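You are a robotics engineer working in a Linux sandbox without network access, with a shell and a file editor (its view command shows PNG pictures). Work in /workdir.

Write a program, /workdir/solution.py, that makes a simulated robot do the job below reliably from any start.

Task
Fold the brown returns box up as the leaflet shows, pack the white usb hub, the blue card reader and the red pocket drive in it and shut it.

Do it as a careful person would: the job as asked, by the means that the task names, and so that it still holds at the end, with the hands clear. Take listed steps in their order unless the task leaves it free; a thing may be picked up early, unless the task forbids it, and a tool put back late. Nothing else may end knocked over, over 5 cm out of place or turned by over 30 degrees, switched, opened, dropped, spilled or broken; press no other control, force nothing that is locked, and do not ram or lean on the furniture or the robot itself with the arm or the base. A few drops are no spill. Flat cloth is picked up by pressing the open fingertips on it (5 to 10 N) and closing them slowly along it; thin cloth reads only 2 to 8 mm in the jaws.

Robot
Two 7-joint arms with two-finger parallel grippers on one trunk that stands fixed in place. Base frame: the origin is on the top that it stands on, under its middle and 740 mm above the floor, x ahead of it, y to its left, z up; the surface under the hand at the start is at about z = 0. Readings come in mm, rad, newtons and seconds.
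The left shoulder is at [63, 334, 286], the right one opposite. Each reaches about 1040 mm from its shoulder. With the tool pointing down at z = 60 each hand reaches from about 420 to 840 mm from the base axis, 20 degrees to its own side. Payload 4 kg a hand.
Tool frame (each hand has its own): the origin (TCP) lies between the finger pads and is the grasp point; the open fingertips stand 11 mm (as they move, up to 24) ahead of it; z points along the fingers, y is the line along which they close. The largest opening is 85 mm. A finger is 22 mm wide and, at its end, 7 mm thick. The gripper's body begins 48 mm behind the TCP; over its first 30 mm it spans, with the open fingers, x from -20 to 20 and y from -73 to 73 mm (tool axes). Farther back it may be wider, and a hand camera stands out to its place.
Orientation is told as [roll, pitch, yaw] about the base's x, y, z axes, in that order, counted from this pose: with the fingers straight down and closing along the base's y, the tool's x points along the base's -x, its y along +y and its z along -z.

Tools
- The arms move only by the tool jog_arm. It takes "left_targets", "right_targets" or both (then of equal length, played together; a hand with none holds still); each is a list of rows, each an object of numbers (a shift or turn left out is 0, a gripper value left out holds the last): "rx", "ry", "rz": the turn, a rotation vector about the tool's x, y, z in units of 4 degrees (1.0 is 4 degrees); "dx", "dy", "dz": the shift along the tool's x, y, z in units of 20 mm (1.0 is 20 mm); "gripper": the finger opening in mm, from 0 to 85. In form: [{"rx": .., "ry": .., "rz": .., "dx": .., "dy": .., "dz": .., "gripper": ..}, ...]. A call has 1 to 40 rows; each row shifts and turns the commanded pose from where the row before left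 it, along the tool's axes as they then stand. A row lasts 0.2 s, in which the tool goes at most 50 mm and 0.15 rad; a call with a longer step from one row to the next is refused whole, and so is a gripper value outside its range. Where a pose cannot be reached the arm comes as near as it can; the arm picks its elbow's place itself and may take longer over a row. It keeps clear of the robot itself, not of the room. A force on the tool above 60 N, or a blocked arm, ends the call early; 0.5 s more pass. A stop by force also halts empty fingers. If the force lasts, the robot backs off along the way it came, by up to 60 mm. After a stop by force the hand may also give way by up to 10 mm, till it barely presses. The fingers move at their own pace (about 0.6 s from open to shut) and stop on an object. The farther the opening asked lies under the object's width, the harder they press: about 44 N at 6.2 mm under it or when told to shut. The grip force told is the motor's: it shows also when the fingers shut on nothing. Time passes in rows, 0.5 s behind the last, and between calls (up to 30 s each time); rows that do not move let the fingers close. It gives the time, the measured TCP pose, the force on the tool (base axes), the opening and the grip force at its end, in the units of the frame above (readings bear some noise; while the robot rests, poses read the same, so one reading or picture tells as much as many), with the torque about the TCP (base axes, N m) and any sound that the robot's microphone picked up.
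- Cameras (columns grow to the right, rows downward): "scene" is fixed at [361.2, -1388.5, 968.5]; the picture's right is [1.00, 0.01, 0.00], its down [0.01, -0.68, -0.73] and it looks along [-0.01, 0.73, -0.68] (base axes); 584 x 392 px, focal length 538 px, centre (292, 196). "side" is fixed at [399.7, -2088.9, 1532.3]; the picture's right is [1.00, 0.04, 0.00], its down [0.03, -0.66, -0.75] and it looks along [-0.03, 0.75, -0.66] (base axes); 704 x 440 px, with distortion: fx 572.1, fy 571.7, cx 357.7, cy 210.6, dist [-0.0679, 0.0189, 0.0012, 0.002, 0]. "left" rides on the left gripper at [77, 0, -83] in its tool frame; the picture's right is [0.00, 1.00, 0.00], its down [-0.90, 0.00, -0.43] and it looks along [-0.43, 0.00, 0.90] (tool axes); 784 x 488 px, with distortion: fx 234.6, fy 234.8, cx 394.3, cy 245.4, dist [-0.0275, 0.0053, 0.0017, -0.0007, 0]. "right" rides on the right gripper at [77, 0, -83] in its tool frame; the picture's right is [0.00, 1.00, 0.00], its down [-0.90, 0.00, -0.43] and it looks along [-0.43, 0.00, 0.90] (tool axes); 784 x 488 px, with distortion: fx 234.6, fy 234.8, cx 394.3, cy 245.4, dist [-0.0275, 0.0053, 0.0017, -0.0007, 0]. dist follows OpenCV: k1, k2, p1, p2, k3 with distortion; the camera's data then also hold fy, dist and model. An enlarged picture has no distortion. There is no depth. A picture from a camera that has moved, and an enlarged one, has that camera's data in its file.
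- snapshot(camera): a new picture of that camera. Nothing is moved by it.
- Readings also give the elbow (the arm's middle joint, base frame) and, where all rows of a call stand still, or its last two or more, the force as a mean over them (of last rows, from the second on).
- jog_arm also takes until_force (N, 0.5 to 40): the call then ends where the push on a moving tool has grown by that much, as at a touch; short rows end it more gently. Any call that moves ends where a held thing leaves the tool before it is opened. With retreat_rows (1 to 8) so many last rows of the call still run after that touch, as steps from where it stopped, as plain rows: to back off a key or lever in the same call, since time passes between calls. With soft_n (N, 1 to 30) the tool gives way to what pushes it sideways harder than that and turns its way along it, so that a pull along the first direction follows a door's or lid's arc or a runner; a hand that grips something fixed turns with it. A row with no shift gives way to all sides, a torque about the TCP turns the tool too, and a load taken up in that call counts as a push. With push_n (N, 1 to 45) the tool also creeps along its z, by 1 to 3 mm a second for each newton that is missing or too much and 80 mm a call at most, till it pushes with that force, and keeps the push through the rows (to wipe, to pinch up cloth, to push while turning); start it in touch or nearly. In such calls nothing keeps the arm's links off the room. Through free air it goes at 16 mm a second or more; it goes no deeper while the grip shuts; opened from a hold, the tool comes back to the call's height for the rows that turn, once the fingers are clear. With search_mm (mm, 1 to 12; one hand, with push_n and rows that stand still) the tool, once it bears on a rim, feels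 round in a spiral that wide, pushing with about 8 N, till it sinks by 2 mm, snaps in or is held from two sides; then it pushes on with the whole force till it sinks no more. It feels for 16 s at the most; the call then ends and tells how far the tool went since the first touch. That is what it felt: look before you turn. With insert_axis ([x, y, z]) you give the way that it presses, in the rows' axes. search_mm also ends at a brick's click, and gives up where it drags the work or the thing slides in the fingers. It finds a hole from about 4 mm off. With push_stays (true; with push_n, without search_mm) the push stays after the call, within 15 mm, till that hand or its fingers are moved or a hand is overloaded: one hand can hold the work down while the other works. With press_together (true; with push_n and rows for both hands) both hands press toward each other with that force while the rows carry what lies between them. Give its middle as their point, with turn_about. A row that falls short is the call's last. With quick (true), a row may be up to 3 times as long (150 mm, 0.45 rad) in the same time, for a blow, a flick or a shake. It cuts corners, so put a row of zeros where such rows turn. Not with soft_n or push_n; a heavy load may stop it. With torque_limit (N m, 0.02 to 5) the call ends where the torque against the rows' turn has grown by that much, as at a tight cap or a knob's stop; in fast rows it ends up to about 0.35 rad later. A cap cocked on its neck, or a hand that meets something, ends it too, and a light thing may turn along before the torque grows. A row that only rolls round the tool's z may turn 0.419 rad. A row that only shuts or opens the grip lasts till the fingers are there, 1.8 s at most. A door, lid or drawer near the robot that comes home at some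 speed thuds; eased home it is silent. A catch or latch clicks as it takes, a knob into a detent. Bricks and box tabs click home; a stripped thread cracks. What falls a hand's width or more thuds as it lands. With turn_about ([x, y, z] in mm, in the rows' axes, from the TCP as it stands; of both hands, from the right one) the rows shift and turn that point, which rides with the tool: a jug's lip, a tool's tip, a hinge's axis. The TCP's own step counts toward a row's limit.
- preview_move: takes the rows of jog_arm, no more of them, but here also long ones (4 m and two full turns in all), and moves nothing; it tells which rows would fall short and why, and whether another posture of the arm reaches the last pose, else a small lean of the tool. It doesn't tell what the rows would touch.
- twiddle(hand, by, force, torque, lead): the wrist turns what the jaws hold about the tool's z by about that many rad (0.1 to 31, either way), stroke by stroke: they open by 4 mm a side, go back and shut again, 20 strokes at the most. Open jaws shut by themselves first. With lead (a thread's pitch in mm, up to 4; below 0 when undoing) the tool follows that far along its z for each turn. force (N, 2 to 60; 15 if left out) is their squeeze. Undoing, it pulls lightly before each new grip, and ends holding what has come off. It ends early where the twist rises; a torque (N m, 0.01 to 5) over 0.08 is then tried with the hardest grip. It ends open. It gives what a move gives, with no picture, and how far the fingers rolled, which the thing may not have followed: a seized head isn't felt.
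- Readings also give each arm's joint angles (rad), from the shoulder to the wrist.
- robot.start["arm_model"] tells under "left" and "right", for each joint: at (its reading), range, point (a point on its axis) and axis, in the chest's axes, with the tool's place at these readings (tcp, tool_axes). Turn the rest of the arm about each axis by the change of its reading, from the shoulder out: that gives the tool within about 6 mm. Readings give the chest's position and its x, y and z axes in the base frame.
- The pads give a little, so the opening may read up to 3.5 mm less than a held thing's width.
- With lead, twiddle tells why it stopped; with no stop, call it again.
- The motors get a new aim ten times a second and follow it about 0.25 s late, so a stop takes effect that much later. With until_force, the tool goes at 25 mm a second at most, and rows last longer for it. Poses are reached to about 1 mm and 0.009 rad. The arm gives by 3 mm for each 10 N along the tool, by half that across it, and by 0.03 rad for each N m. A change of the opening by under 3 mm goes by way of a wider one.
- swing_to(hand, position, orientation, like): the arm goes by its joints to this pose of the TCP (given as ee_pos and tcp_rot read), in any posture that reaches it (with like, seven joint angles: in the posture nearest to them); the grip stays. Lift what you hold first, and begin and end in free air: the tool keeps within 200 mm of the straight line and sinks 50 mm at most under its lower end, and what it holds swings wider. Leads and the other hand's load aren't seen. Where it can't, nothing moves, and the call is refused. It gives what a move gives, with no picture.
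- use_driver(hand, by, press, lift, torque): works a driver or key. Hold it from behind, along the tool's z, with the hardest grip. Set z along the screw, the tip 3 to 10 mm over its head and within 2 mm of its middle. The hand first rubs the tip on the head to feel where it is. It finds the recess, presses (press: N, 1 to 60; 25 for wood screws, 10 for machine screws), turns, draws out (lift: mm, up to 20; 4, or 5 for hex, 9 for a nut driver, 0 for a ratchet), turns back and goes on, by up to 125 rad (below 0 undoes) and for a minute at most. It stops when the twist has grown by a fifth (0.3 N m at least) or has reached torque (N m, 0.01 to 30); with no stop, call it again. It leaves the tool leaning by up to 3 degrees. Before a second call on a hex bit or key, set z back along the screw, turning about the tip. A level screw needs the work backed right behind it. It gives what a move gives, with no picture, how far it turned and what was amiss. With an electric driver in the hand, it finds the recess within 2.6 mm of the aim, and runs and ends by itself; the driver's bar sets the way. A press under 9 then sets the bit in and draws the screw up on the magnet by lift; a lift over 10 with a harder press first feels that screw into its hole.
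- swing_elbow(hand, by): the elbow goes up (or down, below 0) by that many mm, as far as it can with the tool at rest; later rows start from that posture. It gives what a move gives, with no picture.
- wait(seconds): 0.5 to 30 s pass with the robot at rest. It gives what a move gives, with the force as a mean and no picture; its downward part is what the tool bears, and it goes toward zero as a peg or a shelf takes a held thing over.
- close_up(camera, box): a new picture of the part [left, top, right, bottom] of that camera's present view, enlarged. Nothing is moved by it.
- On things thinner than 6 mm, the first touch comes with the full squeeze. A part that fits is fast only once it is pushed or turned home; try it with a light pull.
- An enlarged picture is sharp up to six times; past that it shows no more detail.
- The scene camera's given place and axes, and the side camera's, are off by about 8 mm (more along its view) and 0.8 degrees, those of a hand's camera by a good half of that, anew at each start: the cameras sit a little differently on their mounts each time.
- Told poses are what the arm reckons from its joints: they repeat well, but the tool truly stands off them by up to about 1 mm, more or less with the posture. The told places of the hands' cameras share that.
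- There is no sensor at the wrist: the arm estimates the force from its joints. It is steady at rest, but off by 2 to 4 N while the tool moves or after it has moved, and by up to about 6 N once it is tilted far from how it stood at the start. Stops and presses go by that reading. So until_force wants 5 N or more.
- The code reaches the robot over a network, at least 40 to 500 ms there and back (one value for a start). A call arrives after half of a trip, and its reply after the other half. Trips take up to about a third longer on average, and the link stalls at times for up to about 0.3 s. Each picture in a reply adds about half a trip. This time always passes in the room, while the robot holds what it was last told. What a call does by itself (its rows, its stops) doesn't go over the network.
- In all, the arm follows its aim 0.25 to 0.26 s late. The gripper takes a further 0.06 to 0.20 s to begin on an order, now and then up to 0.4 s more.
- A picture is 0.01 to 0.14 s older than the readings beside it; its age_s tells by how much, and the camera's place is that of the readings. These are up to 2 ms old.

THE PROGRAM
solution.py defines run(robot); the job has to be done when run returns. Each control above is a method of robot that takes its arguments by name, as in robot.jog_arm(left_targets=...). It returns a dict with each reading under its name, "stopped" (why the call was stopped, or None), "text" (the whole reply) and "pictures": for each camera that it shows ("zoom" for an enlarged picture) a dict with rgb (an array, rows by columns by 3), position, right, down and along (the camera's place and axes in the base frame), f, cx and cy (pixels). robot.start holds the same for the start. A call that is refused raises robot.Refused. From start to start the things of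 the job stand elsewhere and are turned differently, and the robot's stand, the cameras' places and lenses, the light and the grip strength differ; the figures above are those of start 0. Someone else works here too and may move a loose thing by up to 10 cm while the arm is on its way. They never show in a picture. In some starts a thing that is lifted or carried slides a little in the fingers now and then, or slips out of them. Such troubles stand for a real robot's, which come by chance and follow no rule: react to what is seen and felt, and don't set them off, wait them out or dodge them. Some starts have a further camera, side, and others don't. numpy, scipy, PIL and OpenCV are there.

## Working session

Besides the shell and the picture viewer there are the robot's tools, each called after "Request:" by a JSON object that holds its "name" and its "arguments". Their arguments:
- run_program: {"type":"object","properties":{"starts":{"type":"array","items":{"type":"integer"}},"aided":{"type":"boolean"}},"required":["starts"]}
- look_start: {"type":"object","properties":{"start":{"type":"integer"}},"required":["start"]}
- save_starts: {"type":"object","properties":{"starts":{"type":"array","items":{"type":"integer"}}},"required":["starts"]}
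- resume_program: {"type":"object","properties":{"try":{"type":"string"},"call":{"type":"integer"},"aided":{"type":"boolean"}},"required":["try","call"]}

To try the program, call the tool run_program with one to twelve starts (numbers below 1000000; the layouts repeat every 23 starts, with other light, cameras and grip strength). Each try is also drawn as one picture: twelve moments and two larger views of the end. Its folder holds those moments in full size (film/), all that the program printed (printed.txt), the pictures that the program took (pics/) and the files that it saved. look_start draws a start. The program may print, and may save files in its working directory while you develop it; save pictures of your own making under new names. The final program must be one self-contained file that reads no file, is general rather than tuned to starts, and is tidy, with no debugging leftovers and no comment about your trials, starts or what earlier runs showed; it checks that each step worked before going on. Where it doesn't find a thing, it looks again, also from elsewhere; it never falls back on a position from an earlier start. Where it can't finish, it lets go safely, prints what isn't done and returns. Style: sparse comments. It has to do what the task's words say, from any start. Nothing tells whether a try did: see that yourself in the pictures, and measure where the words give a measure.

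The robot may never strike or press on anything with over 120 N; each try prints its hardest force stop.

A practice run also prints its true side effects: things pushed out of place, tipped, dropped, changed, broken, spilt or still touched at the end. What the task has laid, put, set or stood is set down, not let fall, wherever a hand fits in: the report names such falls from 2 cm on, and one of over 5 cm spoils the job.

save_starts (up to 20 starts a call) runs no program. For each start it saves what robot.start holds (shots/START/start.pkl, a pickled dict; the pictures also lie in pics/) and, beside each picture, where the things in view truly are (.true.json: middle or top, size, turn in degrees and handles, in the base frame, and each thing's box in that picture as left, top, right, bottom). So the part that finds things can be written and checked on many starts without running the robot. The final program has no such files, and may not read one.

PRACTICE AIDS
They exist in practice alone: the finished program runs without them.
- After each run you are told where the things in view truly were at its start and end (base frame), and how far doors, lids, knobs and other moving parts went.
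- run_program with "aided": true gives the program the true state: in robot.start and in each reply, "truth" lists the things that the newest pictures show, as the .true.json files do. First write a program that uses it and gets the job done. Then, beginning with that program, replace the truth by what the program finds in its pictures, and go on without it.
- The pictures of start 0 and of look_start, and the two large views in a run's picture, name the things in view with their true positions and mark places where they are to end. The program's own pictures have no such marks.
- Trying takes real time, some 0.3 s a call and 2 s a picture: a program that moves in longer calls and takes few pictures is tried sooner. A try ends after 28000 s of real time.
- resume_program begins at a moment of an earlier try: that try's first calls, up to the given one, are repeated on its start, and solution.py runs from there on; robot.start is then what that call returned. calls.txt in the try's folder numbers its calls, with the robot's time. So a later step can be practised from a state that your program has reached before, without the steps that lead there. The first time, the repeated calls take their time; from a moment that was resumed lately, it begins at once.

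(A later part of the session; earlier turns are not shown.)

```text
truly, at the end (base frame, mm): brown returns box middle [348.0, -318.0, 2.0], turned -166.0 degrees; white usb hub middle [360.0, -371.0, 12.0], turned 14.0 degrees; brown returns box inside top [348.0, -320.0, 3.0], turned -166.0 degrees; blue card reader middle [303.0, -324.0, 12.0], turned 14.0 degrees; red pocket drive middle [385.0, -302.0, 11.0], turned -168.0 degrees; brown returns box wall top middle [330.0, -242.0, 55.0], turned to 82.8 degrees (shut 90.0, open 0.0); brown returns box lid middle [350.0, -325.0, 51.0], turned to 94.7 degrees (shut 90.0, open 0.0); brown returns box inner wall middle [330.0, -246.0, 29.0], turned to 96.3 degrees (shut 90.0, open 0.0); brown returns box front wall middle [329.0, -239.0, 28.0], turned to 89.5 degrees (shut 90.0, open 0.0); brown returns box lid flap middle [332.0, -250.0, 26.0], turned to 85.1 degrees (shut 90.0, open 0.0); brown returns box left front ear middle [395.0, -226.0, 28.0], turned to 89.6 degrees (shut 90.0, open 0.0); brown returns box right front ear middle [264.0, -258.0, 28.0], turned to 89.6 degrees (shut 90.0, open 0.0); brown returns box left lid wing middle [438.0, -301.0, 31.0], turned to 90.9 degrees (shut 90.0, open 0.0); brown returns box left side middle [442.0, -295.0, 28.0], turned to 89.7 degrees (shut 90.0, open 0.0); brown returns box right lid wing middle [261.0, -344.0, 31.0], turned to 93.0 degrees (shut 90.0, open 0.0); brown returns box right side middle [254.0, -341.0, 28.0], turned to 89.7 degrees (shut 90.0, open 0.0)
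truly, parts that move: brown returns box right front ear turns from 90 (shut) to 0 (open) degrees: -0 at the start, -27.9 to 144.5 on the way, 89.6 at the end; brown returns box right side turns from 90 (shut) to 0 (open) degrees: 0 at the start, 0 to 146.6 on the way, 89.7 at the end; brown returns box front wall turns from 90 (shut) to 0 (open) degrees: -0 at the start, -0 to 91.5 on the way, 89.5 at the end; brown returns box wall top turns from 90 (shut) to 0 (open) degrees: -0 at the start, -0 to 98.2 on the way, 82.8 at the end; brown returns box inner wall turns from 90 (shut) to 0 (open) degrees: -0 at the start, -0 to 108.1 on the way, 96.3 at the end; brown returns box right lid wing turns from 90 (shut) to 0 (open) degrees: 0 at the start, 0 to 158.1 on the way, 93 at the end; brown returns box right back ear turns from 90 (shut) to 0 (open) degrees: 0 at the start, -27.9 to 146.9 on the way, 89.5 at the end; brown returns box back wall turns from 90 (shut) to 0 (open) degrees: -0 at the start, -1.8 to 90.5 on the way, 87.8 at the end

#473 t1209 r2318   spot red True err[-1.3 -2.6 0.2] (46, 0)
#473 t1209 r2318 transfer blue card reader right [ 559.5 -730.9] [ 301.1 -319.1]
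#479 t1220 r2327   spot blue True err[0.1 -2.3 0.4] (40, 0)
#482 t1225 r2330     clasp r tip [-106.3  457.1    6.7] F [-0.3 -0.8  1.4] op 41.9 
#486 t1236 r2343   glance r err[-0.4 -1.7 0.2] held err[0.2 -2.0 0.0] (55, 0)
#488 t1242 r2349     down 0 stopped in row 20 (right hand): the forc r tip [46.3 -6.   9.9] F [-0.5  0.2  0.4] op 41.9 
#491 t1245 r2352   spot blue True err[-0.2 -1.8 0.2] (32, 0)
#491 t1245 r2352 transfer white usb hub right [ 672.1 -641.1] [ 358.8 -364.5]
#495 t1252 r2359   spot white True err[0.1 -2.9 -0.2] (44, 0)
#498 t1257 r2363     clasp r tip [-237.2  396.4    1.8] F [ 0.7  0.1 -0.2] op 31.9 
#502 t1267 r2373   glance r err[0.6 -2.1 0.0] held err[0.2 -2.0 0.0] (72, 0)
#504 t1273 r2378     down 0 stopped in row 20 (right hand): the forc r tip [-0.  52.   4.8] F [ 0.6 -1.  -1. ] op 31.9 
#507 t1276 r2382   spot white True err[-3.1 -2.6 0.0] (40, 2)
#510 t1280 r2386   look err[0.3 -2.3 0.1] (209, 2) | true (346 -312 -166.0) 
#510 t1280 r2386 team 21.1 right 3 [   4.9 -106.    48.6] [-2.9  5.3 -8. ]
#515 t1299 r2399   glance l err[0.3 0.4 0.3] held err[0.3 -2.3 0.1] (95, 0)
#516 t1299 r2401   glance r err[0.2 -1.9 -0.1] held err[0.3 -2.3 0.1] (98, 1)
#518 t1302 r2405   glance r err[0.8 -2.6 -0.4] held err[0.3 -1.3 0.1] (91, 3)
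#519 t1311 r2417     hooked r tip [-0.2 17.7 81.9] F [ 0.6  3.9 -0.3] op 40.3 
#520 t1314 r2421     (-105, 108) l tip [  -1.3 -115.4  103.1] F [ 0.5 -0.8 -2.3] op 0.0 
#521 t1318 r2427     (-64, 85) l tip [ -1.  -75.8  79.8] F [ 0.8 -5.1 -1.4] op 0.0 
#522 t1319 r2429     (-62, 84) l tip [ -0.9 -72.9  78.1] F [ 1.4 -4.3 -1.8] op 0.0 
#523 t1321 r2434     pressed r tip [-0.3 17.7 77.9] F [0.1 2.  8.9] op 40.3 
#524 t1323 r2438     (-62, 71) l tip [ -1.4 -73.8  65.3] F [ 1.5 -5.3 -1. ] op 0.0 
#525 t1325 r2443     pressed r tip [-1.4 18.6 68. ] F [ 1.1  2.7 11.5] op 40.3 
#526 t1327 r2448     (-100, 74) l tip [  -0.8 -110.7   69.5] F [ 1.   0.8 -1.5] op 0.0 
#528 t1331 r2456     shut r tip [-1.  17.6 57. ] F [ 0.6  2.  13.4] op 40.9 
#530 t1340 r2469     drift 5.1 mm 0.2 deg over 90 mm 0 deg perform [-0.5  0.3 -0.2  2.1 -0.3  1.  -0.8]
#537 t1353 r2490   look err[0.4 -3.7 -0.4] (116, 0) back 89/88 lid 103/95 flap 89/85 ear-+ 83/90 ear++ 82/90 | true (348 -318 -166.0) side+=90 ear++=90 back=88 lid=95 flap=85 ear-+=90
#537 t1353 r2490 DONE
#537 t1353 r2490 memory 241 cpu 242

start 248: the program ran to its end; ended at 1421 s after 523 calls; force stops 0; side effects: none; picture: runs/067_start248/film.png
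truly, at the start (base frame, mm): brown returns box middle [301.0, -365.0, 2.0], turned 30.0 degrees; white usb hub middle [525.0, -675.0, 9.0], turned -53.0 degrees; brown returns box inside top [300.0, -363.0, 3.0], turned 30.0 degrees; blue card reader middle [513.0, -549.0, 9.0], turned -127.0 degrees; red pocket drive middle [629.0, -379.0, 8.0], turned -85.0 degrees; box leaflet middle [483.0, -68.0, 133.0], turned -51.0 degrees; brown returns box right lid wing middle [293.0, -123.0, 2.0], turned to 0.0 degrees (shut 90.0, open 0.0); brown returns box right back ear middle [355.0, -210.0, 2.0], turned to 0.0 degrees (shut 90.0, open 0.0); brown returns box lid middle [196.0, -181.0, 2.0], turned to 0.0 degrees (shut 90.0, open 0.0); brown returns box lid flap middle [148.0, -96.0, 2.0], turned to 0.0 degrees (shut 90.0, open 0.0); brown returns box inner wall middle [384.0, -510.0, 2.0], turned to -0.0 degrees (shut 90.0, open 0.0); brown returns box right front ear middle [461.0, -397.0, 2.0], turned to -0.0 degrees (shut 90.0, open 0.0); brown returns box wall top middle [370.0, -485.0, 2.0], turned to -0.0 degrees (shut 90.0, open 0.0); brown returns box back wall middle [248.0, -271.0, 2.0], turned to -0.0 degrees (shut 90.0, open 0.0); brown returns box right side middle [408.0, -304.0, 2.0], turned to 0.0 degrees (shut 90.0, open 0.0); brown returns box front wall middle [355.0, -459.0, 2.0], turned to -0.0 degrees (shut 90.0, open 0.0)
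truly, at the end (base frame, mm): brown returns box middle [367.0, -325.0, 2.0], turned -175.0 degrees; white usb hub middle [376.0, -378.0, 12.0], turned 4.0 degrees; brown returns box inside top [367.0, -326.0, 3.0], turned -175.0 degrees; blue card reader middle [323.0, -323.0, 12.0], turned 5.0 degrees; red pocket drive middle [410.0, -315.0, 11.0], turned -178.0 degrees; brown returns box wall top middle [360.0, -246.0, 55.0], turned to 82.2 degrees (shut 90.0, open 0.0); brown returns box lid middle [368.0, -332.0, 51.0], turned to 94.7 degrees (shut 90.0, open 0.0); brown returns box inner wall middle [360.0, -250.0, 29.0], turned to 96.9 degrees (shut 90.0, open 0.0); brown returns box front wall middle [360.0, -243.0, 28.0], turned to 89.5 degrees (shut 90.0, open 0.0); brown returns box lid flap middle [361.0, -255.0, 26.0], turned to 85.1 degrees (shut 90.0, open 0.0); brown returns box left front ear middle [427.0, -241.0, 28.0], turned to 89.6 degrees (shut 90.0, open 0.0); brown returns box right front ear middle [293.0, -252.0, 28.0], turned to 89.6 degrees (shut 90.0, open 0.0); brown returns box left lid wing middle [459.0, -321.0, 31.0], turned to 90.4 degrees (shut 90.0, open 0.0); brown returns box left side middle [463.0, -316.0, 28.0], turned to 89.7 degrees (shut 90.0, open 0.0); brown returns box right lid wing middle [275.0, -337.0, 31.0], turned to 89.1 degrees (shut 90.0, open 0.0); brown returns box right side middle [271.0, -333.0, 28.0], turned to 89.7 degrees (shut 90.0, open 0.0)
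truly, parts that move: brown returns box right lid wing turns from 90 (shut) to 0 (open) degrees: 0 at the start, 0 to 150.6 on the way, 89.1 at the end; brown returns box right back ear turns from 90 (shut) to 0 (open) degrees: 0 at the start, -27.4 to 145.6 on the way, 89.5 at the end; brown returns box lid turns from 90 (shut) to 0 (open) degrees: 0 at the start, -0.4 to 94.7 on the way, 94.7 at the end; brown returns box lid flap turns from 90 (shut) to 0 (open) degrees: 0 at the start, 0 to 122.8 on the way, 85.1 at the end; brown returns box inner wall turns from 90 (shut) to 0 (open) degrees: -0 at the start, -0 to 107.8 on the way, 96.9 at the end; brown returns box right front ear turns from 90 (shut) to 0 (open) degrees: -0 at the start, -27.4 to 145.2 on the way, 89.6 at the end; brown returns box wall top turns from 90 (shut) to 0 (open) degrees: -0 at the start, -0 to 97.5 on the way, 82.2 at the end; brown returns box back wall turns from 90 (shut) to 0 (open) degrees: -0 at the start, -1.2 to 90.5 on the way, 87.8 at the end
5.6 -542.1] [ 322.7 -320.5]
#465 t1276 r2300   spot blue True err[0.4 -1.6 -0.8] (40, 0)
#468 t1281 r2304     clasp r tip [-316.9  247.7    2.3] F [ 0.3 -0.7  0.8] op 42.0 
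#472 t1290 r2315   glance r err[1.9 -2.4 -0.1] held err[2.0 -1.6 -0.1] (50, 0)
#474 t1296 r2321     down 0 stopped in row 20 (right hand): the forc r tip [45.8 -6.2  5.4] F [ 0.4 -1.2 -0.2] op 42.0 
#477 t1299 r2324   spot blue True err[-1.5 -1.4 -0.7] (24, 0)
#477 t1299 r2324 transfer white usb hub right [ 648.9 -715.4] [ 372.5 -374.4]
#481 t1310 r2333   spot white True err[-0.0 0.9 -0.3] (43, 0)
#483 t1314 r2335     drift 4.2 mm 2.8 deg over 25 mm 0 deg pack [-0.6  1.3  0.1  0.6 -0.1  1.3 -1.8]
#484 t1316 r2337     clasp r tip [-246.   415.6    2. ] F [-0.6 -0.3  0.5] op 32.0 
#485 t1320 r2340     drift 12.4 mm 2.8 deg over 267 mm 15 deg transfer [-0.2  1.2  0.1  0.6 -0.1  1.3 -2.5]
#488 t1326 r2347   glance r err[1.8 0.2 -0.1] held err[2.0 -1.6 -0.1] (63, 4)
#490 t1332 r2353     down 0 stopped in row 20 (right hand): the forc r tip [-0.7 52.2  5. ] F [ 0.3 -0.  -0.3] op 32.0 
#493 t1336 r2358   spot white True err[1.8 0.7 -0.8] (44, 0)
#496 t1348 r2368   look err[1.9 -1.8 -0.1] (177, 0) | true (366 -321 -175.0) 
#496 t1348 r2368 team 35.0 right 3 [   4.9 -106.    48.6] [-2.9  5.3 -8. ]
#501 t1361 r2378   glance l err[-4.9 2.2 -0.2] held err[1.9 -1.8 -0.1] (72, 8)
#502 t1361 r2380   glance r err[2.6 -0.5 -0.1] held err[1.9 -1.8 -0.1] (92, 1)
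#504 t1365 r2385   glance r err[2.5 -0.0 -0.0] held err[1.9 -0.8 -0.1] (94, 1)
#505 t1374 r2396     hooked r tip [-0.1 18.5 82.7] F [-0.4  1.9  1.8] op 40.4 
#506 t1378 r2401     (-105, 108) l tip [  -1.8 -114.5  103. ] F [ 0.4  0.5 -1.2] op 0.0 
#507 t1381 r2406     (-64, 85) l tip [ -2.2 -74.6  79.7] F [-0.3 -0.3  0.3] op 0.0 
#508 t1382 r2409     (-62, 84) l tip [ -2.2 -71.7  78.6] F [-1.  -0.6  0.1] op 0.0 
#509 t1385 r2412     pressed r tip [-0.5 18.3 78.8] F [1.7 0.1 7.7] op 40.4 
#510 t1387 r2415     (-62, 71) l tip [ -2.2 -71.8  65. ] F [ 1.4 -1.1 -0.6] op 0.0 
#511 t1389 r2419     pressed r tip [-0.7 17.5 69.8] F [ 0.3 -0.8 14.5] op 40.8 
#512 t1392 r2423     (-100, 74) l tip [  -2.3 -109.7   69.1] F [-0.2  1.8 -0.6] op 0.0 
#514 t1396 r2429     shut r tip [-0.3 16.7 56.9] F [ 1.3 -3.3 14.2] op 40.8 
#523 t1420 r2459   look err[0.1 -0.4 -0.5] (112, 0) back 89/88 lid 104/95 flap 89/85 ear-+ 82/90 ear++ 82/90 | true (367 -325 -175.0) ear++=90 lid=95 flap=85 back=88 side+=90 ear-+=90
#523 t1420 r2459 DONE
#523 t1420 r2459 memory 240 cpu 210

start 249: the program ran to its end; ended at 1537 s after 553 calls; force stops 0; side effects: none; picture: runs/067_start249/film.png
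truly, at the start (base frame, mm): brown returns box middle [248.0, -301.0, 2.0], turned 48.0 degrees; white usb hub middle [539.0, -652.0, 9.0], turned -151.0 degrees; brown returns box inside top [247.0, -299.0, 3.0], turned 48.0 degrees; blue card reader middle [353.0, -552.0, 9.0], turned 35.0 degrees; red pocket drive middle [589.0, -429.0, 8.0], turned -57.0 degrees; box leaflet middle [428.0, -64.0, 133.0], turned -60.0 degrees; brown returns box inner wall middle [372.0, -413.0, 2.0], turned to -0.0 degrees (shut 90.0, open 0.0); brown returns box left front ear middle [245.0, -464.0, 2.0], turned to -0.0 degrees (shut 90.0, open 0.0); brown returns box wall top middle [350.0, -394.0, 2.0], turned to -0.0 degrees (shut 90.0, open 0.0); brown returns box front wall middle [328.0, -374.0, 2.0], turned to -0.0 degrees (shut 90.0, open 0.0); brown returns box left side middle [165.0, -392.0, 2.0], turned to 0.0 degrees (shut 90.0, open 0.0); brown returns box right front ear middle [410.0, -282.0, 2.0], turned to -0.0 degrees (shut 90.0, open 0.0); brown returns box right side middle [331.0, -210.0, 2.0], turned to 0.0 degrees (shut 90.0, open 0.0); brown returns box right back ear middle [251.0, -137.0, 2.0], turned to 0.0 degrees (shut 90.0, open 0.0); brown returns box left back ear middle [86.0, -319.0, 2.0], turned to 0.0 degrees (shut 90.0, open 0.0)
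truly, at the end (base frame, mm): brown returns box middle [278.0, -335.0, 2.0], turned -157.0 degrees; white usb hub middle [300.0, -384.0, 12.0], turned 24.0 degrees; brown returns box inside top [278.0, -336.0, 3.0], turned -157.0 degrees; blue card reader middle [231.0, -350.0, 12.0], turned -156.0 degrees; red pocket drive middle [309.0, -315.0, 11.0], turned -157.0 degrees; brown returns box wall top middle [247.0, -263.0, 55.0], turned to 82.6 degrees (shut 90.0, open 0.0); brown returns box lid middle [280.0, -341.0, 51.0], turned to 94.7 degrees (shut 90.0, open 0.0); brown returns box inner wall middle [248.0, -266.0, 29.0], turned to 96.5 degrees (shut 90.0, open 0.0); brown returns box front wall middle [245.0, -260.0, 28.0], turned to 89.5 degrees (shut 90.0, open 0.0); brown returns box lid flap middle [250.0, -270.0, 26.0], turned to 85.1 degrees (shut 90.0, open 0.0); brown returns box right front ear middle [185.0, -289.0, 28.0], turned to 89.6 degrees (shut 90.0, open 0.0); brown returns box left front ear middle [308.0, -236.0, 28.0], turned to 89.6 degrees (shut 90.0, open 0.0); brown returns box right lid wing middle [196.0, -375.0, 31.0], turned to 92.4 degrees (shut 90.0, open 0.0); brown returns box right side middle [189.0, -373.0, 28.0], turned to 89.7 degrees (shut 90.0, open 0.0); brown returns box left lid wing middle [364.0, -303.0, 31.0], turned to 90.8 degrees (shut 90.0, open 0.0); brown returns box left side middle [366.0, -296.0, 28.0], turned to 89.7 degrees (shut 90.0, open 0.0)
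truly, parts that move: brown returns box inner wall turns from 90 (shut) to 0 (open) degrees: -0 at the start, -0 to 108 on the way, 96.5 at the end; brown returns box left front ear turns from 90 (shut) to 0 (open) degrees: -0 at the start, -26.8 to 145.3 on the way, 89.6 at the end; brown returns box wall top turns from 90 (shut) to 0 (open) degrees: -0 at the start, -0.1 to 98.1 on the way, 82.6 at the end; brown returns box front wall turns from 90 (shut) to 0 (open) degrees: -0 at the start, -0.1 to 91.5 on the way, 89.5 at the end; brown returns box left side turns from 90 (shut) to 0 (open) degrees: 0 at the start, 0 to 145.8 on the way, 89.7 at the end; brown returns box right front ear turns from 90 (shut) to 0 (open) degrees: -0 at the start, -26 to 144.8 on the way, 89.6 at the end; brown returns box right side turns from 90 (shut) to 0 (open) degrees: 0 at the start, 0 to 145.5 on the way, 89.7 at the end; brown returns box right back ear turns from 90 (shut) to 0 (open) degrees: 0 at the start, -26 to 145.7 on the way, 89.5 at the end
  spot blue True err[0.7 0.2 0.7] (14, 0)
#497 t1383 r2345 transfer white usb hub right [ 620.8 -725.3] [ 292.9 -379. ]
#501 t1392 r2353   spot white True err[0.4 0.2 0.7] (42, 2)
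#503 t1396 r2356     drift 4.5 mm 0.5 deg over 25 mm 0 deg pack [-0.8  1.2 -0.1  0.8 -0.3  1.2 -1.5]
#504 t1398 r2357     drift 4.7 mm 0.4 deg over 0 mm 0 deg grip [-0.8  1.2 -0.1  0.8 -0.3  1.2 -1.5]
#504 t1398 r2357     clasp r tip [-164.1  500.     6.4] F [ 1.  -0.1 -0.3] op 32.0 
#505 t1402 r2362     drift 5.2 mm 0.5 deg over 256 mm 52 deg transfer [-0.8  0.8 -0.3  1.  -0.1  1.6 -0.8]
#508 t1408 r2369   glance r err[-0.4 -3.0 0.3] held err[-0.8 -2.3 0.4] (78, 1)
#510 t1415 r2375     down 0 stopped in row 20 (right hand): the forc r tip [ 2.1 52.6 10.1] F [ 0.9  0.  -0.5] op 32.0 
#513 t1418 r2379   spot white True err[-2.9 -1.0 -0.3] (30, 9)
#516 t1424 r2386   look err[-1.0 -1.9 0.4] (190, 0) | true (273 -329 -157.0) 
#516 t1424 r2386 team 24.1 right 3 [   0.  -106.    49.5] [-0.   5.3 -8.5]
#521 t1440 r2397   glance l err[2.9 2.4 0.6] held err[-1.0 -1.9 0.4] (78, 19)
#522 t1440 r2399   glance r err[-2.6 -2.1 -0.2] held err[-1.0 -1.9 0.4] (72, 0)
#524 t1444 r2403   glance r err[-2.8 -1.5 0.0] held err[-1.0 -0.9 0.4] (75, 0)
#525 t1453 r2414     hooked r tip [ 0.2 17.  82.7] F [0.9 1.3 0.6] op 40.5 
#526 t1456 r2418     (-105, 108) l tip [  -0.7 -113.9  102.2] F [ 1.5 -4.7  1.1] op 0.0 
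#527 t1460 r2423     (-64, 85) l tip [ -0.7 -73.7  78.2] F [ 0.2 -4.6 -1.9] op 0.0 
#528 t1461 r2425     (-62, 84) l tip [ -0.6 -71.9  78.3] F [-0.5 -4.6 -2.3] op 0.0 
#529 t1463 r2429     pressed r tip [-0.1 17.7 79.1] F [2.3 3.3 7.2] op 40.7 
#530 t1465 r2434     (-62, 71) l tip [ -1.1 -73.1  65.4] F [ 1.1 -5.8 -2.2] op 0.0 
#531 t1468 r2441     pressed r tip [ 0.7 17.1 64.8] F [-0.1 -0.8  0.3] op 40.0 
#532 t1470 r2446     (-100, 74) l tip [  -0.3 -109.    67.5] F [-0.4 -0.7 -0.6] op 0.0 
#534 t1475 r2454     shut r tip [ 0.3 16.9 56.8] F [ 1.4 -0.5 13.9] op 40.7 
#542 t1496 r2484   look err[-0.7 -1.1 0.9] (137, 0) back 87/88 lid 85/95 flap 86/85 | true (278 -335 -157.0) side+=90 ear++=90 ear-+=90 back=88 lid=95 flap=85
#542 t1496 r2484 == step 13 lid place (270 -334 -157.4)
#542 t1496 r2485 team 27.5 right 3 [  -4.9 -106.    48.6] [ 2.9  5.3 -8. ]
#546 t1523 r2514   glance NO l held err[-0.7 -1.1 0.9] (79, 39)
Trouble: the box is not where it was
#553 t1536 r2531   look err[-0.4 -1.6 1.1] (125, 0) lid 88/95 | true (278 -335 -157.0) 
#553 t1536 r2531 DONE
#553 t1536 r2531 memory 247 cpu 218

start 250: the program ran to its end; ended at 1475 s after 554 calls; force stops 0; side effects: none; picture: runs/067_start250/film.png
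truly, at the start (base frame, mm): brown returns box middle [260.0, -378.0, 2.0], turned 62.0 degrees; white usb hub middle [456.0, -622.0, 9.0], turned 151.0 degrees; brown returns box inside top [259.0, -377.0, 3.0], turned 62.0 degrees; blue card reader middle [519.0, -536.0, 9.0], turned 174.0 degrees; red pocket drive middle [535.0, -396.0, 8.0], turned -28.0 degrees; box leaflet middle [457.0, -90.0, 133.0], turned -48.0 degrees; brown returns box left front ear middle [297.0, -537.0, 2.0], turned to -0.0 degrees (shut 90.0, open 0.0); brown returns box inner wall middle [408.0, -457.0, 2.0], turned to -0.0 degrees (shut 90.0, open 0.0); brown returns box wall top middle [382.0, -443.0, 2.0], turned to -0.0 degrees (shut 90.0, open 0.0); brown returns box front wall middle [356.0, -429.0, 2.0], turned to -0.0 degrees (shut 90.0, open 0.0); brown returns box left side middle [202.0, -487.0, 2.0], turned to 0.0 degrees (shut 90.0, open 0.0); brown returns box right back ear middle [223.0, -219.0, 2.0], turned to 0.0 degrees (shut 90.0, open 0.0); brown returns box right front ear middle [413.0, -320.0, 2.0], turned to -0.0 degrees (shut 90.0, open 0.0); brown returns box right side middle [318.0, -269.0, 2.0], turned to 0.0 degrees (shut 90.0, open 0.0)
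truly, at the end (base frame, mm): brown returns box middle [310.0, -304.0, 2.0], turned -165.0 degrees; white usb hub middle [325.0, -355.0, 12.0], turned -164.0 degrees; brown returns box inside top [311.0, -306.0, 3.0], turned -165.0 degrees; blue card reader middle [263.0, -311.0, 12.0], turned 15.0 degrees; red pocket drive middle [348.0, -287.0, 11.0], turned 15.0 degrees; brown returns box wall top middle [290.0, -229.0, 55.0], turned to 82.2 degrees (shut 90.0, open 0.0); brown returns box lid middle [312.0, -311.0, 51.0], turned to 94.6 degrees (shut 90.0, open 0.0); brown returns box inner wall middle [291.0, -232.0, 29.0], turned to 96.9 degrees (shut 90.0, open 0.0); brown returns box front wall middle [289.0, -225.0, 28.0], turned to 89.5 degrees (shut 90.0, open 0.0); brown returns box lid flap middle [292.0, -237.0, 26.0], turned to 85.2 degrees (shut 90.0, open 0.0); brown returns box left front ear middle [355.0, -211.0, 28.0], turned to 89.6 degrees (shut 90.0, open 0.0); brown returns box right front ear middle [225.0, -246.0, 28.0], turned to 89.6 degrees (shut 90.0, open 0.0); brown returns box left lid wing middle [400.0, -285.0, 31.0], turned to 91.3 degrees (shut 90.0, open 0.0); brown returns box left side middle [404.0, -279.0, 28.0], turned to 89.7 degrees (shut 90.0, open 0.0); brown returns box right lid wing middle [223.0, -333.0, 31.0], turned to 92.3 degrees (shut 90.0, open 0.0); brown returns box right side middle [217.0, -330.0, 28.0], turned to 89.7 degrees (shut 90.0, open 0.0)
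truly, parts that move: brown returns box left front ear turns from 90 (shut) to 0 (open) degrees: -0 at the start, -24.6 to 145.3 on the way, 89.6 at the end; brown returns box inner wall turns from 90 (shut) to 0 (open) degrees: -0 at the start, -0.1 to 108 on the way, 96.9 at the end; brown returns box wall top turns from 90 (shut) to 0 (open) degrees: -0 at the start, -0 to 98.1 on the way, 82.2 at the end; brown returns box front wall turns from 90 (shut) to 0 (open) degrees: -0 at the start, -0 to 91.1 on the way, 89.5 at the end; brown returns box left side turns from 90 (shut) to 0 (open) degrees: 0 at the start, 0 to 145 on the way, 89.7 at the end; brown returns box right back ear turns from 90 (shut) to 0 (open) degrees: 0 at the start, -27.9 to 145.6 on the way, 89.5 at the end; brown returns box right front ear turns from 90 (shut) to 0 (open) degrees: -0 at the start, -27.9 to 144.4 on the way, 89.6 at the end; brown returns box right side turns from 90 (shut) to 0 (open) degrees: 0 at the start, 0 to 146.6 on the way, 89.7 at the end
  spot blue True err[-1.4 -1.6 0.8] (40, 0)
#497 t1336 r2362     clasp r tip [-53.1 503.8   5.8] F [ 0.6 -0.6 -0.3] op 42.0 
#501 t1347 r2374   glance r err[-0.9 0.7 0.3] held err[-1.3 -0.6 0.1] (55, 0)
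#503 t1353 r2380     down 0 stopped in row 20 (right hand): the forc r tip [46.2 -6.   9.1] F [ 1.6 -1.   0.9] op 42.0 
#506 t1356 r2384   spot blue True err[-1.3 -0.2 0.7] (33, 0)
#506 t1356 r2384 transfer white usb hub right [ 727.7 -531.4] [ 320.2 -349.9]
#511 t1368 r2394   spot white True err[-1.7 -0.8 0.6] (42, 0)
#514 t1373 r2397     clasp r tip [-347.2  332.3    5.8] F [ 0.9  0.2 -0.2] op 32.1 
#515 t1377 r2402     drift 14.9 mm 4.9 deg over 250 mm 47 deg transfer [-0.6  0.8 -0.3  1.1 -0.1  1.4 -1.3]
#518 t1383 r2409   glance r err[-0.9 -0.7 0.1] held err[-1.3 -0.6 0.1] (86, 0)
#520 t1390 r2415     down 0 stopped in row 20 (right hand): the forc r tip [ 0.7 52.1 10.5] F [ 2.1 -0.4  0.7] op 32.1 
#523 t1393 r2419   spot white True err[-2.5 0.2 0.2] (35, 4)
#526 t1398 r2425   look err[-1.6 -0.6 0.1] (208, 2) ear-- 83/90 ear+- 83/90 | true (308 -299 -165.0) 
#526 t1398 r2425 team 28.3 right 3 [   4.9 -106.    48.6] [-2.9  5.3 -8. ]
#532 t1414 r2441   glance l err[2.7 0.2 0.4] held err[-1.6 -0.6 0.1] (92, 1)
#533 t1414 r2444   glance r err[-2.1 -1.1 -0.4] held err[-1.6 -0.6 0.1] (95, 12)
#535 t1418 r2449   glance r err[-2.4 -1.4 -0.2] held err[-1.6 -0.6 0.1] (95, 13)
#536 t1427 r2462     hooked r tip [-0.2 17.  82.2] F [0.6 1.1 0.3] op 40.5 
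#537 t1430 r2469     (-105, 108) l tip [  -2.5 -113.9  103.4] F [ 1.5 -2.  -0.5] op 0.0 
#538 t1434 r2475     (-64, 85) l tip [ -3.1 -74.3  79.7] F [ 2.  -4.4  0.3] op 0.0 
#539 t1435 r2477     (-62, 84) l tip [ -3.1 -71.7  78.3] F [ 1.9 -4.1 -0.2] op 0.0 
#540 t1438 r2482     pressed r tip [-0.4 17.  77.1] F [-0.7  0.8  7.3] op 40.8 
#541 t1440 r2487     (-62, 71) l tip [ -2.9 -71.5  65.2] F [ 1.  -5.9  1.3] op 0.0 
#542 t1442 r2493     pressed r tip [-0.4 17.1 61.6] F [-0.8  1.2  3.5] op 40.5 
#543 t1444 r2498     (-100, 74) l tip [  -3.2 -109.1   69.9] F [ 1.9  0.5 -0.2] op 0.0 
#545 t1449 r2508     shut r tip [-0.3 17.9 56.8] F [-0.8  0.9 13.3] op 41.7 
#547 t1458 r2520     drift 5.1 mm 0.2 deg over 90 mm 0 deg perform [-0.6  0.3 -0.2  2.2 -0.3  0.9 -0.8]
#554 t1474 r2542   look err[-1.6 -2.7 0.6] (147, 0) back 88/88 lid 89/95 flap 86/85 ear-- 82/90 ear-+ 82/90 ear+- 81/90 | true (310 -304 -165.0) ear++=90 back=88 lid=95 wing+=92 ear-+=90 wing-=91 flap=85
#554 t1474 r2542 DONE
#554 t1474 r2542 memory 241 cpu 232

start 251: the program ran to its end; ended at 1505 s after 597 calls; force stops 0; side effects: none; picture: runs/067_start251/film.png
truly, at the start (base frame, mm): brown returns box middle [107.0, 159.0, 2.0], turned -8.0 degrees; white usb hub middle [180.0, -185.0, 9.0], turned -62.0 degrees; brown returns box inside top [107.0, 161.0, 3.0], turned -8.0 degrees; blue card reader middle [281.0, -58.0, 9.0], turned -145.0 degrees; red pocket drive middle [313.0, -212.0, 8.0], turned -15.0 degrees; box leaflet middle [484.0, 306.0, 133.0], turned -93.0 degrees; brown returns box right back ear middle [244.0, 248.0, 2.0], turned to 0.0 degrees (shut 90.0, open 0.0); brown returns box right side middle [229.0, 142.0, 2.0], turned to 0.0 degrees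 (shut 90.0, open 0.0); brown returns box right lid wing middle [248.0, 356.0, 2.0], turned to 0.0 degrees (shut 90.0, open 0.0); brown returns box right front ear middle [214.0, 36.0, 2.0], turned to -0.0 degrees (shut 90.0, open 0.0); brown returns box back wall middle [122.0, 266.0, 2.0], turned to -0.0 degrees (shut 90.0, open 0.0); brown returns box lid middle [136.0, 368.0, 2.0], turned to 0.0 degrees (shut 90.0, open 0.0)
truly, at the end (base frame, mm): brown returns box middle [353.0, -168.0, 2.0], turned 0.0 degrees; white usb hub middle [358.0, -117.0, 12.0], turned 0.0 degrees; brown returns box inside top [353.0, -167.0, 3.0], turned 0.0 degrees; blue card reader middle [398.0, -177.0, 12.0], turned -180.0 degrees; brown returns box wall top middle [354.0, -247.0, 55.0], turned to 82.6 degrees (shut 90.0, open 0.0); brown returns box lid middle [353.0, -161.0, 51.0], turned to 94.6 degrees (shut 90.0, open 0.0); brown returns box left lid wing middle [262.0, -164.0, 31.0], turned to 91.3 degrees (shut 90.0, open 0.0); brown returns box front wall middle [354.0, -250.0, 28.0], turned to 89.5 degrees (shut 90.0, open 0.0); brown returns box left side middle [257.0, -169.0, 28.0], turned to 89.7 degrees (shut 90.0, open 0.0); brown returns box inner wall middle [354.0, -243.0, 29.0], turned to 96.6 degrees (shut 90.0, open 0.0); brown returns box right front ear middle [421.0, -246.0, 28.0], turned to 89.6 degrees (shut 90.0, open 0.0); brown returns box lid flap middle [353.0, -239.0, 26.0], turned to 85.2 degrees (shut 90.0, open 0.0); brown returns box left back ear middle [286.0, -90.0, 28.0], turned to 89.5 degrees (shut 90.0, open 0.0); brown returns box left front ear middle [286.0, -247.0, 28.0], turned to 89.6 degrees (shut 90.0, open 0.0); brown returns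 box back wall middle [353.0, -86.0, 28.0], turned to 87.9 degrees (shut 90.0, open 0.0); brown returns box right back ear middle [420.0, -90.0, 28.0], turned to 89.5 degrees (shut 90.0, open 0.0)
truly, parts that move: brown returns box right back ear turns from 90 (shut) to 0 (open) degrees: 0 at the start, -25.9 to 145.1 on the way, 89.5 at the end; brown returns box right side turns from 90 (shut) to 0 (open) degrees: 0 at the start, 0 to 145.5 on the way, 89.7 at the end; brown returns box right lid wing turns from 90 (shut) to 0 (open) degrees: 0 at the start, 0 to 153.5 on the way, 90.8 at the end; brown returns box right front ear turns from 90 (shut) to 0 (open) degrees: -0 at the start, -25.9 to 145.1 on the way, 89.6 at the end; brown returns box back wall turns from 90 (shut) to 0 (open) degrees: -0 at the start, -0.5 to 90.5 on the way, 87.9 at the end; brown returns box lid turns from 90 (shut) to 0 (open) degrees: 0 at the start, -0.1 to 94.6 on the way, 94.6 at the end; brown returns box left back ear turns from 90 (shut) to 0 (open) degrees: 0 at the start, -25.8 to 145.3 on the way, 89.5 at the end; brown returns box front wall turns from 90 (shut) to 0 (open) degrees: -0 at the start, -0 to 91.2 on the way, 89.5 at the end
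rift 5.5 mm 2.2 deg over 235 mm 31 deg transfer [ 0.1  0.4 -0.1  2.4  0.1  0.3  1.9]
#544 t1384 r2344   glance l err[0.1 -1.2 -0.8] held err[-0.5 -1.2 -0.7] (49, 0)
#546 t1390 r2350     down 0 stopped in row 20 (left hand): the force l tip [45.2 -6.1  6. ] F [ 0.5 -0.3  0. ] op 42.1 
#549 t1393 r2353   spot blue True err[0.6 -0.6 0.2] (28, 0)
#549 t1393 r2353 transfer white usb hub left [ 197.3 -359.3] [ 351.3 -117.2]
#553 t1407 r2364   spot white True err[-1.1 -0.3 -0.5] (39, 1)
#556 t1412 r2368     clasp l tip [-155.3 -189.5    2.7] F [-0.1 -0.4 -0.8] op 32.4 
#557 t1415 r2371     drift 5.9 mm 1.9 deg over 121 mm 1 deg transfer [ 1.3  1.   0.   1.  -0.   1.2 -1.3]
#560 t1420 r2377   glance l err[-1.1 -0.5 -0.9] held err[-0.5 -1.2 -0.7] (74, 1)
#562 t1426 r2383     down 0 stopped in row 20 (left hand): the force l tip [ 0.3 52.3  5.5] F [1.  0.5 0.1] op 32.0 
#565 t1430 r2388   spot white True err[-2.9 -0.3 -0.5] (44, 0)
#569 t1435 r2393   look err[-0.6 -1.2 -0.7] (154, 0) | true (352 -168 1.0) 
#569 t1435 r2393 team 32.7 left 3 [   4.9 -106.    48.6] [-2.9  5.3 -8. ]
#575 t1450 r2406   glance r err[0.8 -2.3 -0.7] held err[-0.6 -1.2 -0.7] (78, 0)
#576 t1450 r2408   glance l err[-1.9 -3.6 -0.7] held err[-0.6 -1.2 -0.7] (97, 0)
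#578 t1454 r2414   glance l err[-2.1 -3.6 -0.8] held err[-0.6 -1.2 -0.7] (102, 0)
#579 t1463 r2428     hooked l tip [-0.2 17.6 82.2] F [0.2 2.1 0.2] op 41.0 
#580 t1466 r2434     (-105, 108) r tip [  -2.4 -114.3  103.1] F [2.2 0.3 0.1] op 0.0 
#581 t1470 r2440     (-64, 85) r tip [ -1.3 -73.8  80.3] F [ 2.1 -2.5 -0.8] op 0.0 
#582 t1471 r2443     (-62, 84) r tip [ -1.4 -71.7  78.5] F [ 3.  -1.5 -0.1] op 0.0 
#583 t1474 r2447     pressed l tip [ 0.3 16.6 78.6] F [0.2 5.3 9. ] op 41.0 
#584 t1476 r2451     (-62, 71) r tip [ -1.5 -72.2  65.6] F [ 3.7 -5.  -0.6] op 0.0 
#585 t1478 r2456     pressed l tip [ 0.6 15.1 70.8] F [-1.1  3.8 14.9] op 41.3 
#586 t1480 r2460   ! stopped in row 5 (left hand): the held thing left the tool; the commanded pose is now the  
#587 t1482 r2463     (-100, 74) r tip [  -1.4 -109.5   68.2] F [ 1.2  0.7 -1.8] op 0.0 
#589 t1486 r2472     shut l tip [-0.  14.  57.3] F [-0.5  2.9 14.1] op 40.6 
#591 t1495 r2485     drift 9.2 mm 0.8 deg over 90 mm 0 deg perform [ 0.9  0.5 -0.   1.7 -0.4  0.6 -2.2]
#597 t1505 r2500   look err[-0.9 -1.9 -0.0] (131, 0) back 87/88 lid 90/95 flap 86/85 ear++ 82/90 | true (353 -168 0.0) ear++=90 back=88 lid=95 ear-+=90 flap=85
#597 t1505 r2500 DONE
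#597 t1505 r2500 memory 241 cpu 234

start 252: the program ran to its end; ended at 777 s after 277 calls; force stops 0; side effects: none; picture: runs/067_start252/film.png
truly, at the start (base frame, mm): brown returns box middle [245.0, -306.0, 2.0], turned 44.0 degrees; white usb hub middle [475.0, -635.0, 9.0], turned 104.0 degrees; brown returns box inside top [244.0, -305.0, 3.0], turned 44.0 degrees; blue card reader middle [448.0, -490.0, 9.0], turned -36.0 degrees; red pocket drive middle [559.0, -428.0, 8.0], turned -60.0 degrees; box leaflet middle [420.0, -53.0, 133.0], turned -55.0 degrees; brown returns box right back ear middle [259.0, -143.0, 2.0], turned to 0.0 degrees (shut 90.0, open 0.0); brown returns box inner wall middle [361.0, -427.0, 2.0], turned to -0.0 degrees (shut 90.0, open 0.0); brown returns box right side middle [333.0, -220.0, 2.0], turned to 0.0 degrees (shut 90.0, open 0.0); brown returns box wall top middle [340.0, -405.0, 2.0], turned to -0.0 degrees (shut 90.0, open 0.0); brown returns box right lid wing middle [177.0, -73.0, 2.0], turned to 0.0 degrees (shut 90.0, open 0.0); brown returns box front wall middle [320.0, -384.0, 2.0], turned to -0.0 degrees (shut 90.0, open 0.0); brown returns box left front ear middle [231.0, -469.0, 2.0], turned to -0.0 degrees (shut 90.0, open 0.0); brown returns box right front ear middle [408.0, -298.0, 2.0], turned to -0.0 degrees (shut 90.0, open 0.0); brown returns box back wall middle [170.0, -228.0, 2.0], turned to -0.0 degrees (shut 90.0, open 0.0); brown returns box lid middle [98.0, -154.0, 2.0], turned to 0.0 degrees (shut 90.0, open 0.0)
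truly, at the end (base frame, mm): brown returns box middle [430.0, -493.0, 2.0], turned 48.0 degrees; white usb hub middle [563.0, -754.0, 9.0], turned 45.0 degrees; brown returns box inside top [429.0, -492.0, 3.0], turned 48.0 degrees; blue card reader middle [704.0, -499.0, 9.0], turned -45.0 degrees; red pocket drive middle [647.0, -330.0, 8.0], turned -45.0 degrees; brown returns box left back ear middle [282.0, -499.0, 28.0], turned to -7.1 degrees (shut 90.0, open 0.0); brown returns box left side middle [365.0, -567.0, 28.0], turned to 84.9 degrees (shut 90.0, open 0.0); brown returns box right back ear middle [416.0, -387.0, 31.0], turned to 84.8 degrees (shut 90.0, open 0.0); brown returns box back wall middle [349.0, -421.0, 2.0], turned to -0.0 degrees (shut 90.0, open 0.0); brown returns box left front ear middle [444.0, -599.0, 31.0], turned to 85.5 degrees (shut 90.0, open 0.0); brown returns box right side middle [496.0, -419.0, 28.0], turned to 84.3 degrees (shut 90.0, open 0.0); brown returns box left lid wing middle [195.0, -435.0, 2.0], turned to 0.1 degrees (shut 90.0, open 0.0); brown returns box lid middle [272.0, -353.0, 2.0], turned to 0.0 degrees (shut 90.0, open 0.0); brown returns box right front ear middle [537.0, -494.0, 31.0], turned to 85.3 degrees (shut 90.0, open 0.0); brown returns box front wall middle [511.0, -565.0, 2.0], turned to 0.2 degrees (shut 90.0, open 0.0); brown returns box right lid wing middle [344.0, -267.0, 2.0], turned to 0.1 degrees (shut 90.0, open 0.0)
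truly, parts that move: brown returns box right back ear turns from 90 (shut) to 0 (open) degrees: 0 at the start, -25.2 to 145.1 on the way, 84.8 at the end; brown returns box inner wall turns from 90 (shut) to 0 (open) degrees: -0 at the start, -0.2 to -0 on the way, -0.2 at the end; brown returns box right side turns from 90 (shut) to 0 (open) degrees: 0 at the start, 0 to 145.3 on the way, 84.3 at the end; brown returns box wall top turns from 90 (shut) to 0 (open) degrees: -0 at the start, -0 to 0.3 on the way, 0.2 at the end; brown returns box right lid wing turns from 90 (shut) to 0 (open) degrees: 0 at the start, 0 to 0.1 on the way, 0.1 at the end; brown returns box front wall turns from 90 (shut) to 0 (open) degrees: -0 at the start, -0 to 0.3 on the way, 0.2 at the end; brown returns box left front ear turns from 90 (shut) to 0 (open) degrees: -0 at the start, -18.2 to 145.5 on the way, 85.5 at the end; brown returns box right front ear turns from 90 (shut) to 0 (open) degrees: -0 at the start, -25.3 to 145.2 on the way, 85.3 at the end
] [-2.2 -1.3 -9.7]
#205 t612 r1465   glance l err[-1.9 -1.3 -0.2] held err[-1.5 -2.1 -0.2] (99, 0)
#206 t612 r1467   glance r err[-0.0 -3.5 -0.5] held err[-1.5 -2.1 -0.2] (90, 0)
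#211 t620 r1476   glance r err[0.0 -3.2 -0.5] held err[-1.5 -2.1 -0.2] (82, 0)
#213 t624 r1480     clasp r tip [109.4 120.9  35.2] F [ 0.8  0.3 -1.5] op 3.3 
#214 t630 r1489     bent r tip [75.9 41.8 38.2] F [-0.5  0.5  2.5] op 2.7 
#219 t644 r1506     drift 14.4 mm 0.6 deg over 99 mm 0 deg leave [ 1.2  0.9 -0.1  1.1 -0.1  0.9  0.6]
#223 t652 r1515   look err[-0.6 -1.6 0.6] (178, 0) ear++ 82/85 | true (430 -493 48.0) ear++=85
#223 t652 r1515 == step 5 ear-+ place (439 -495 52.9)
#223 t652 r1515 team 18.1 right 4 [  0.  240.   26.9] [  0.   0. -10.]
#227 t669 r1527   glance NO l held err[-0.6 -1.6 0.6] (46, 32)
Trouble: the box is not where it was
#232 t679 r1538   look err[-0.4 -1.5 0.6] (180, 0) | true (430 -493 48.0) 
#232 t679 r1538 == step 5 ear-+ place (439 -495 52.9)
#232 t679 r1538 team 18.1 right 4 [  0.  240.   26.9] [  0.   0. -10.]
#236 t688 r1545   glance NO l held err[-0.4 -1.5 0.6] (60, 29)
Trouble: the box is not where it was
#241 t699 r1555   look err[-0.8 -1.6 0.6] (180, 0) | true (430 -493 48.0) 
#241 t699 r1555 == step 5 ear-+ place (439 -495 52.9)
#241 t699 r1555 team 18.0 right 4 [  0.  240.   26.9] [  0.   0. -10.]
#245 t708 r1562   glance NO l held err[-0.8 -1.6 0.6] (53, 35)
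Trouble: the box is not where it was
#250 t718 r1571   look err[-0.6 -1.4 0.6] (178, 0) | true (430 -493 48.0) 
#250 t718 r1571 == step 5 ear-+ place (439 -495 52.9)
#250 t718 r1571 team 18.0 right 4 [  0.  240.   26.9] [  0.   0. -10.]
#254 t727 r1579   glance NO l held err[-0.6 -1.4 0.6] (64, 30)
Trouble: the box is not where it was
#259 t738 r1588   look err[-0.7 -1.6 0.7] (178, 1) | true (430 -493 48.0) 
#259 t738 r1588 == step 5 ear-+ place (439 -495 52.9)
#259 t738 r1588 team 18.1 right 4 [  0.  240.   26.9] [  0.   0. -10.]
#263 t747 r1595   glance NO l held err[-0.7 -1.6 0.7] (52, 34)
Trouble: the box is not where it was
#268 t757 r1604   look err[-0.8 -1.6 0.7] (181, 0) | true (430 -493 48.0) 
#268 t757 r1604 == step 5 ear-+ place (439 -495 52.9)
#268 t757 r1604 team 18.1 right 4 [  0.  240.   26.9] [  0.   0. -10.]
#272 t766 r1612   glance NO l held err[-0.8 -1.6 0.7] (55, 36)
Trouble: the box is not where it was
#277 t777 r1621   look err[-0.3 -1.7 0.6] (179, 0) | true (430 -493 48.0) 
#277 t777 r1621 FAILED the ('ear', -1, 1) is not folded
#277 t777 r1621 memory 244 cpu 192

start 257: the program ran to its end; ended at 1863 s after 630 calls; force stops 0; side effects: none; picture: runs/067_start257/film.png
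truly, at the start (base frame, mm): brown returns box middle [146.0, 151.0, 2.0], turned -6.0 degrees; white usb hub middle [68.0, -182.0, 9.0], turned -55.0 degrees; brown returns box inside top [146.0, 153.0, 3.0], turned -6.0 degrees; blue card reader middle [336.0, -11.0, 9.0], turned -28.0 degrees; red pocket drive middle [178.0, -183.0, 8.0], turned -140.0 degrees; box leaflet middle [410.0, 271.0, 133.0], turned -88.0 degrees; brown returns box right back ear middle [280.0, 244.0, 2.0], turned to 0.0 degrees (shut 90.0, open 0.0); brown returns box right lid wing middle [282.0, 352.0, 2.0], turned to 0.0 degrees (shut 90.0, open 0.0); brown returns box right side middle [268.0, 137.0, 2.0], turned to 0.0 degrees (shut 90.0, open 0.0); brown returns box right front ear middle [256.0, 31.0, 2.0], turned to -0.0 degrees (shut 90.0, open 0.0); brown returns box back wall middle [158.0, 259.0, 2.0], turned to -0.0 degrees (shut 90.0, open 0.0); brown returns box lid middle [169.0, 361.0, 2.0], turned to 0.0 degrees (shut 90.0, open 0.0); brown returns box inner wall middle [127.0, -15.0, 2.0], turned to -0.0 degrees (shut 90.0, open 0.0)
truly, at the end (base frame, mm): brown returns box middle [430.0, -315.0, 2.0], turned 29.0 degrees; white usb hub middle [404.0, -268.0, 12.0], turned -151.0 degrees; brown returns box inside top [430.0, -314.0, 3.0], turned 29.0 degrees; blue card reader middle [472.0, -297.0, 12.0], turned 29.0 degrees; red pocket drive middle [402.0, -338.0, 11.0], turned 28.0 degrees; brown returns box lid middle [427.0, -309.0, 51.0], turned to 94.2 degrees (shut 90.0, open 0.0); brown returns box left lid wing middle [348.0, -356.0, 31.0], turned to 89.5 degrees (shut 90.0, open 0.0); brown returns box left side middle [346.0, -362.0, 28.0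], turned to 89.7 degrees (shut 90.0, open 0.0); brown returns box wall top middle [469.0, -384.0, 55.0], turned to 83.5 degrees (shut 90.0, open 0.0); brown returns box left back ear middle [333.0, -280.0, 28.0], turned to 90.2 degrees (shut 90.0, open 0.0); brown returns box left front ear middle [410.0, -416.0, 28.0], turned to 89.6 degrees (shut 90.0, open 0.0); brown returns box inner wall middle [467.0, -380.0, 29.0], turned to 95.7 degrees (shut 90.0, open 0.0); brown returns box lid flap middle [465.0, -377.0, 26.0], turned to 85.7 degrees (shut 90.0, open 0.0); brown returns box front wall middle [470.0, -387.0, 28.0], turned to 89.5 degrees (shut 90.0, open 0.0); brown returns box back wall middle [390.0, -243.0, 28.0], turned to 88.2 degrees (shut 90.0, open 0.0); brown returns box right lid wing middle [508.0, -267.0, 31.0], turned to 92.9 degrees (shut 90.0, open 0.0)
truly, parts that move: brown returns box right back ear turns from 90 (shut) to 0 (open) degrees: 0 at the start, -27.9 to 143.8 on the way, 89.5 at the end; brown returns box right lid wing turns from 90 (shut) to 0 (open) degrees: 0 at the start, 0 to 157 on the way, 92.9 at the end; brown returns box right side turns from 90 (shut) to 0 (open) degrees: 0 at the start, 0 to 146.2 on the way, 89.6 at the end; brown returns box right front ear turns from 90 (shut) to 0 (open) degrees: -0 at the start, -27.9 to 144.7 on the way, 89.6 at the end; brown returns box back wall turns from 90 (shut) to 0 (open) degrees: -0 at the start, -1.1 to 90.5 on the way, 88.2 at the end; brown returns box lid turns from 90 (shut) to 0 (open) degrees: 0 at the start, -0.3 to 94.2 on the way, 94.2 at the end; brown returns box inner wall turns from 90 (shut) to 0 (open) degrees: -0 at the start, -0 to 108.5 on the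 way, 95.7 at the end; brown returns box left back ear turns from 90 (shut) to 0 (open) degrees: 0 at the start, -21 to 146.1 on the way, 90.2 at the end
0 
#567 t1689 r2934   spot red True err[-1.1 2.3 -0.8] (41, 0)
#567 t1689 r2934 transfer blue card reader right [100.4 152.7] [ 472.3 -299.5]
#572 t1703 r2946   spot blue True err[-0.4 0.7 -0.4] (36, 0)
#575 t1710 r2953     clasp r tip [-59.8 570.1   2.2] F [-0.2 -0.2 -0.7] op 42.1 
#579 t1722 r2975   glance r err[-1.0 2.6 0.3] held err[-1.9 1.8 0.1] (73, 1)
#581 t1730 r2985     down 0 stopped in row 20 (right hand): the forc r tip [45.3 -5.2  7.9] F [-1.1  0.6 -0.2] op 42.1 
#584 t1733 r2990   spot blue True err[-3.5 -0.3 -0.3] (28, 0)
#584 t1733 r2991 transfer white usb hub right [561.6 -11.1] [ 404.7 -270.8]
#588 t1744 r3002   spot white True err[-1.5 0.8 -0.0] (44, 0)
#591 t1750 r3008     clasp r tip [263.8 202.6   2.4] F [ 0.4  0.3 -0.3] op 32.1 
#595 t1761 r3025   glance r err[-1.5 2.9 0.0] held err[-1.9 1.8 0.1] (52, 10)
#597 t1768 r3035     down 0 stopped in row 20 (right hand): the forc r tip [-1.  52.2  5.3] F [-1.4 -0.9 -0.7] op 32.1 
#600 t1771 r3041   spot white True err[-3.4 0.7 0.2] (44, 0)
#603 t1777 r3047   look err[-2.2 1.7 0.2] (179, 2) ear+- 82/90 | true (432 -318 29.0) 
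#603 t1777 r3047 team 27.1 left 3 [  -4.9 -106.    48.6] [ 2.9  5.3 -8. ]
#608 t1799 r3067   glance r err[-0.9 0.9 0.2] held err[-2.2 1.7 0.2] (102, 0)
#609 t1799 r3070   glance l err[2.9 -3.3 0.3] held err[-2.2 1.7 0.2] (69, 12)
#611 t1804 r3075   glance l err[2.5 -2.6 -0.1] held err[-1.2 0.7 0.2] (71, 13)
#612 t1814 r3094     hooked l tip [ 0.5 17.4 82.2] F [0.8 3.5 1.7] op 40.5 
#613 t1817 r3099     (-105, 108) r tip [   2.7 -116.5  102.5] F [ 0.4  0.3 -1.6] op 0.0 
#614 t1821 r3104     (-64, 85) r tip [  3.3 -76.   80.5] F [-0.8 -0.5 -1.8] op 0.0 
#615 t1822 r3107     (-62, 84) r tip [  2.9 -73.5  77.7] F [ 1.1 -1.6 -3. ] op 0.0 
#616 t1825 r3111     pressed l tip [ 0.4 15.2 78.2] F [0.4 5.1 9.2] op 40.5 
#617 t1827 r3115     (-62, 71) r tip [  2.7 -73.5  64.7] F [ 0.6 -3.2 -2. ] op 0.0 
#618 t1830 r3120     pressed l tip [ 0.8 14.7 70.9] F [ 0.5  7.4 15.4] op 41.6 
#619 t1832 r3125     (-100, 74) r tip [   2.9 -111.8   68.3] F [-0.6  0.6 -2.5] op 0.0 
#621 t1837 r3134     shut l tip [ 0.7 13.5 57.7] F [ 1.1  3.2 14.1] op 41.3 
#623 t1846 r3148     drift 11.8 mm 0.9 deg over 90 mm 0 deg perform [ 1.3  0.9  0.6  1.1 -0.6  0.9 -2.8]
#630 t1862 r3167   look err[-0.9 0.4 -0.0] (124, 0) back 87/88 lid 92/94 flap 86/86 ear-+ 80/90 ear++ 80/90 | true (430 -315 29.0) ear++=90 side+=90 back=88 lid=94 ear-+=90 flap=86
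#630 t1862 r3167 DONE
#630 t1862 r3167 memory 247 cpu 323
```

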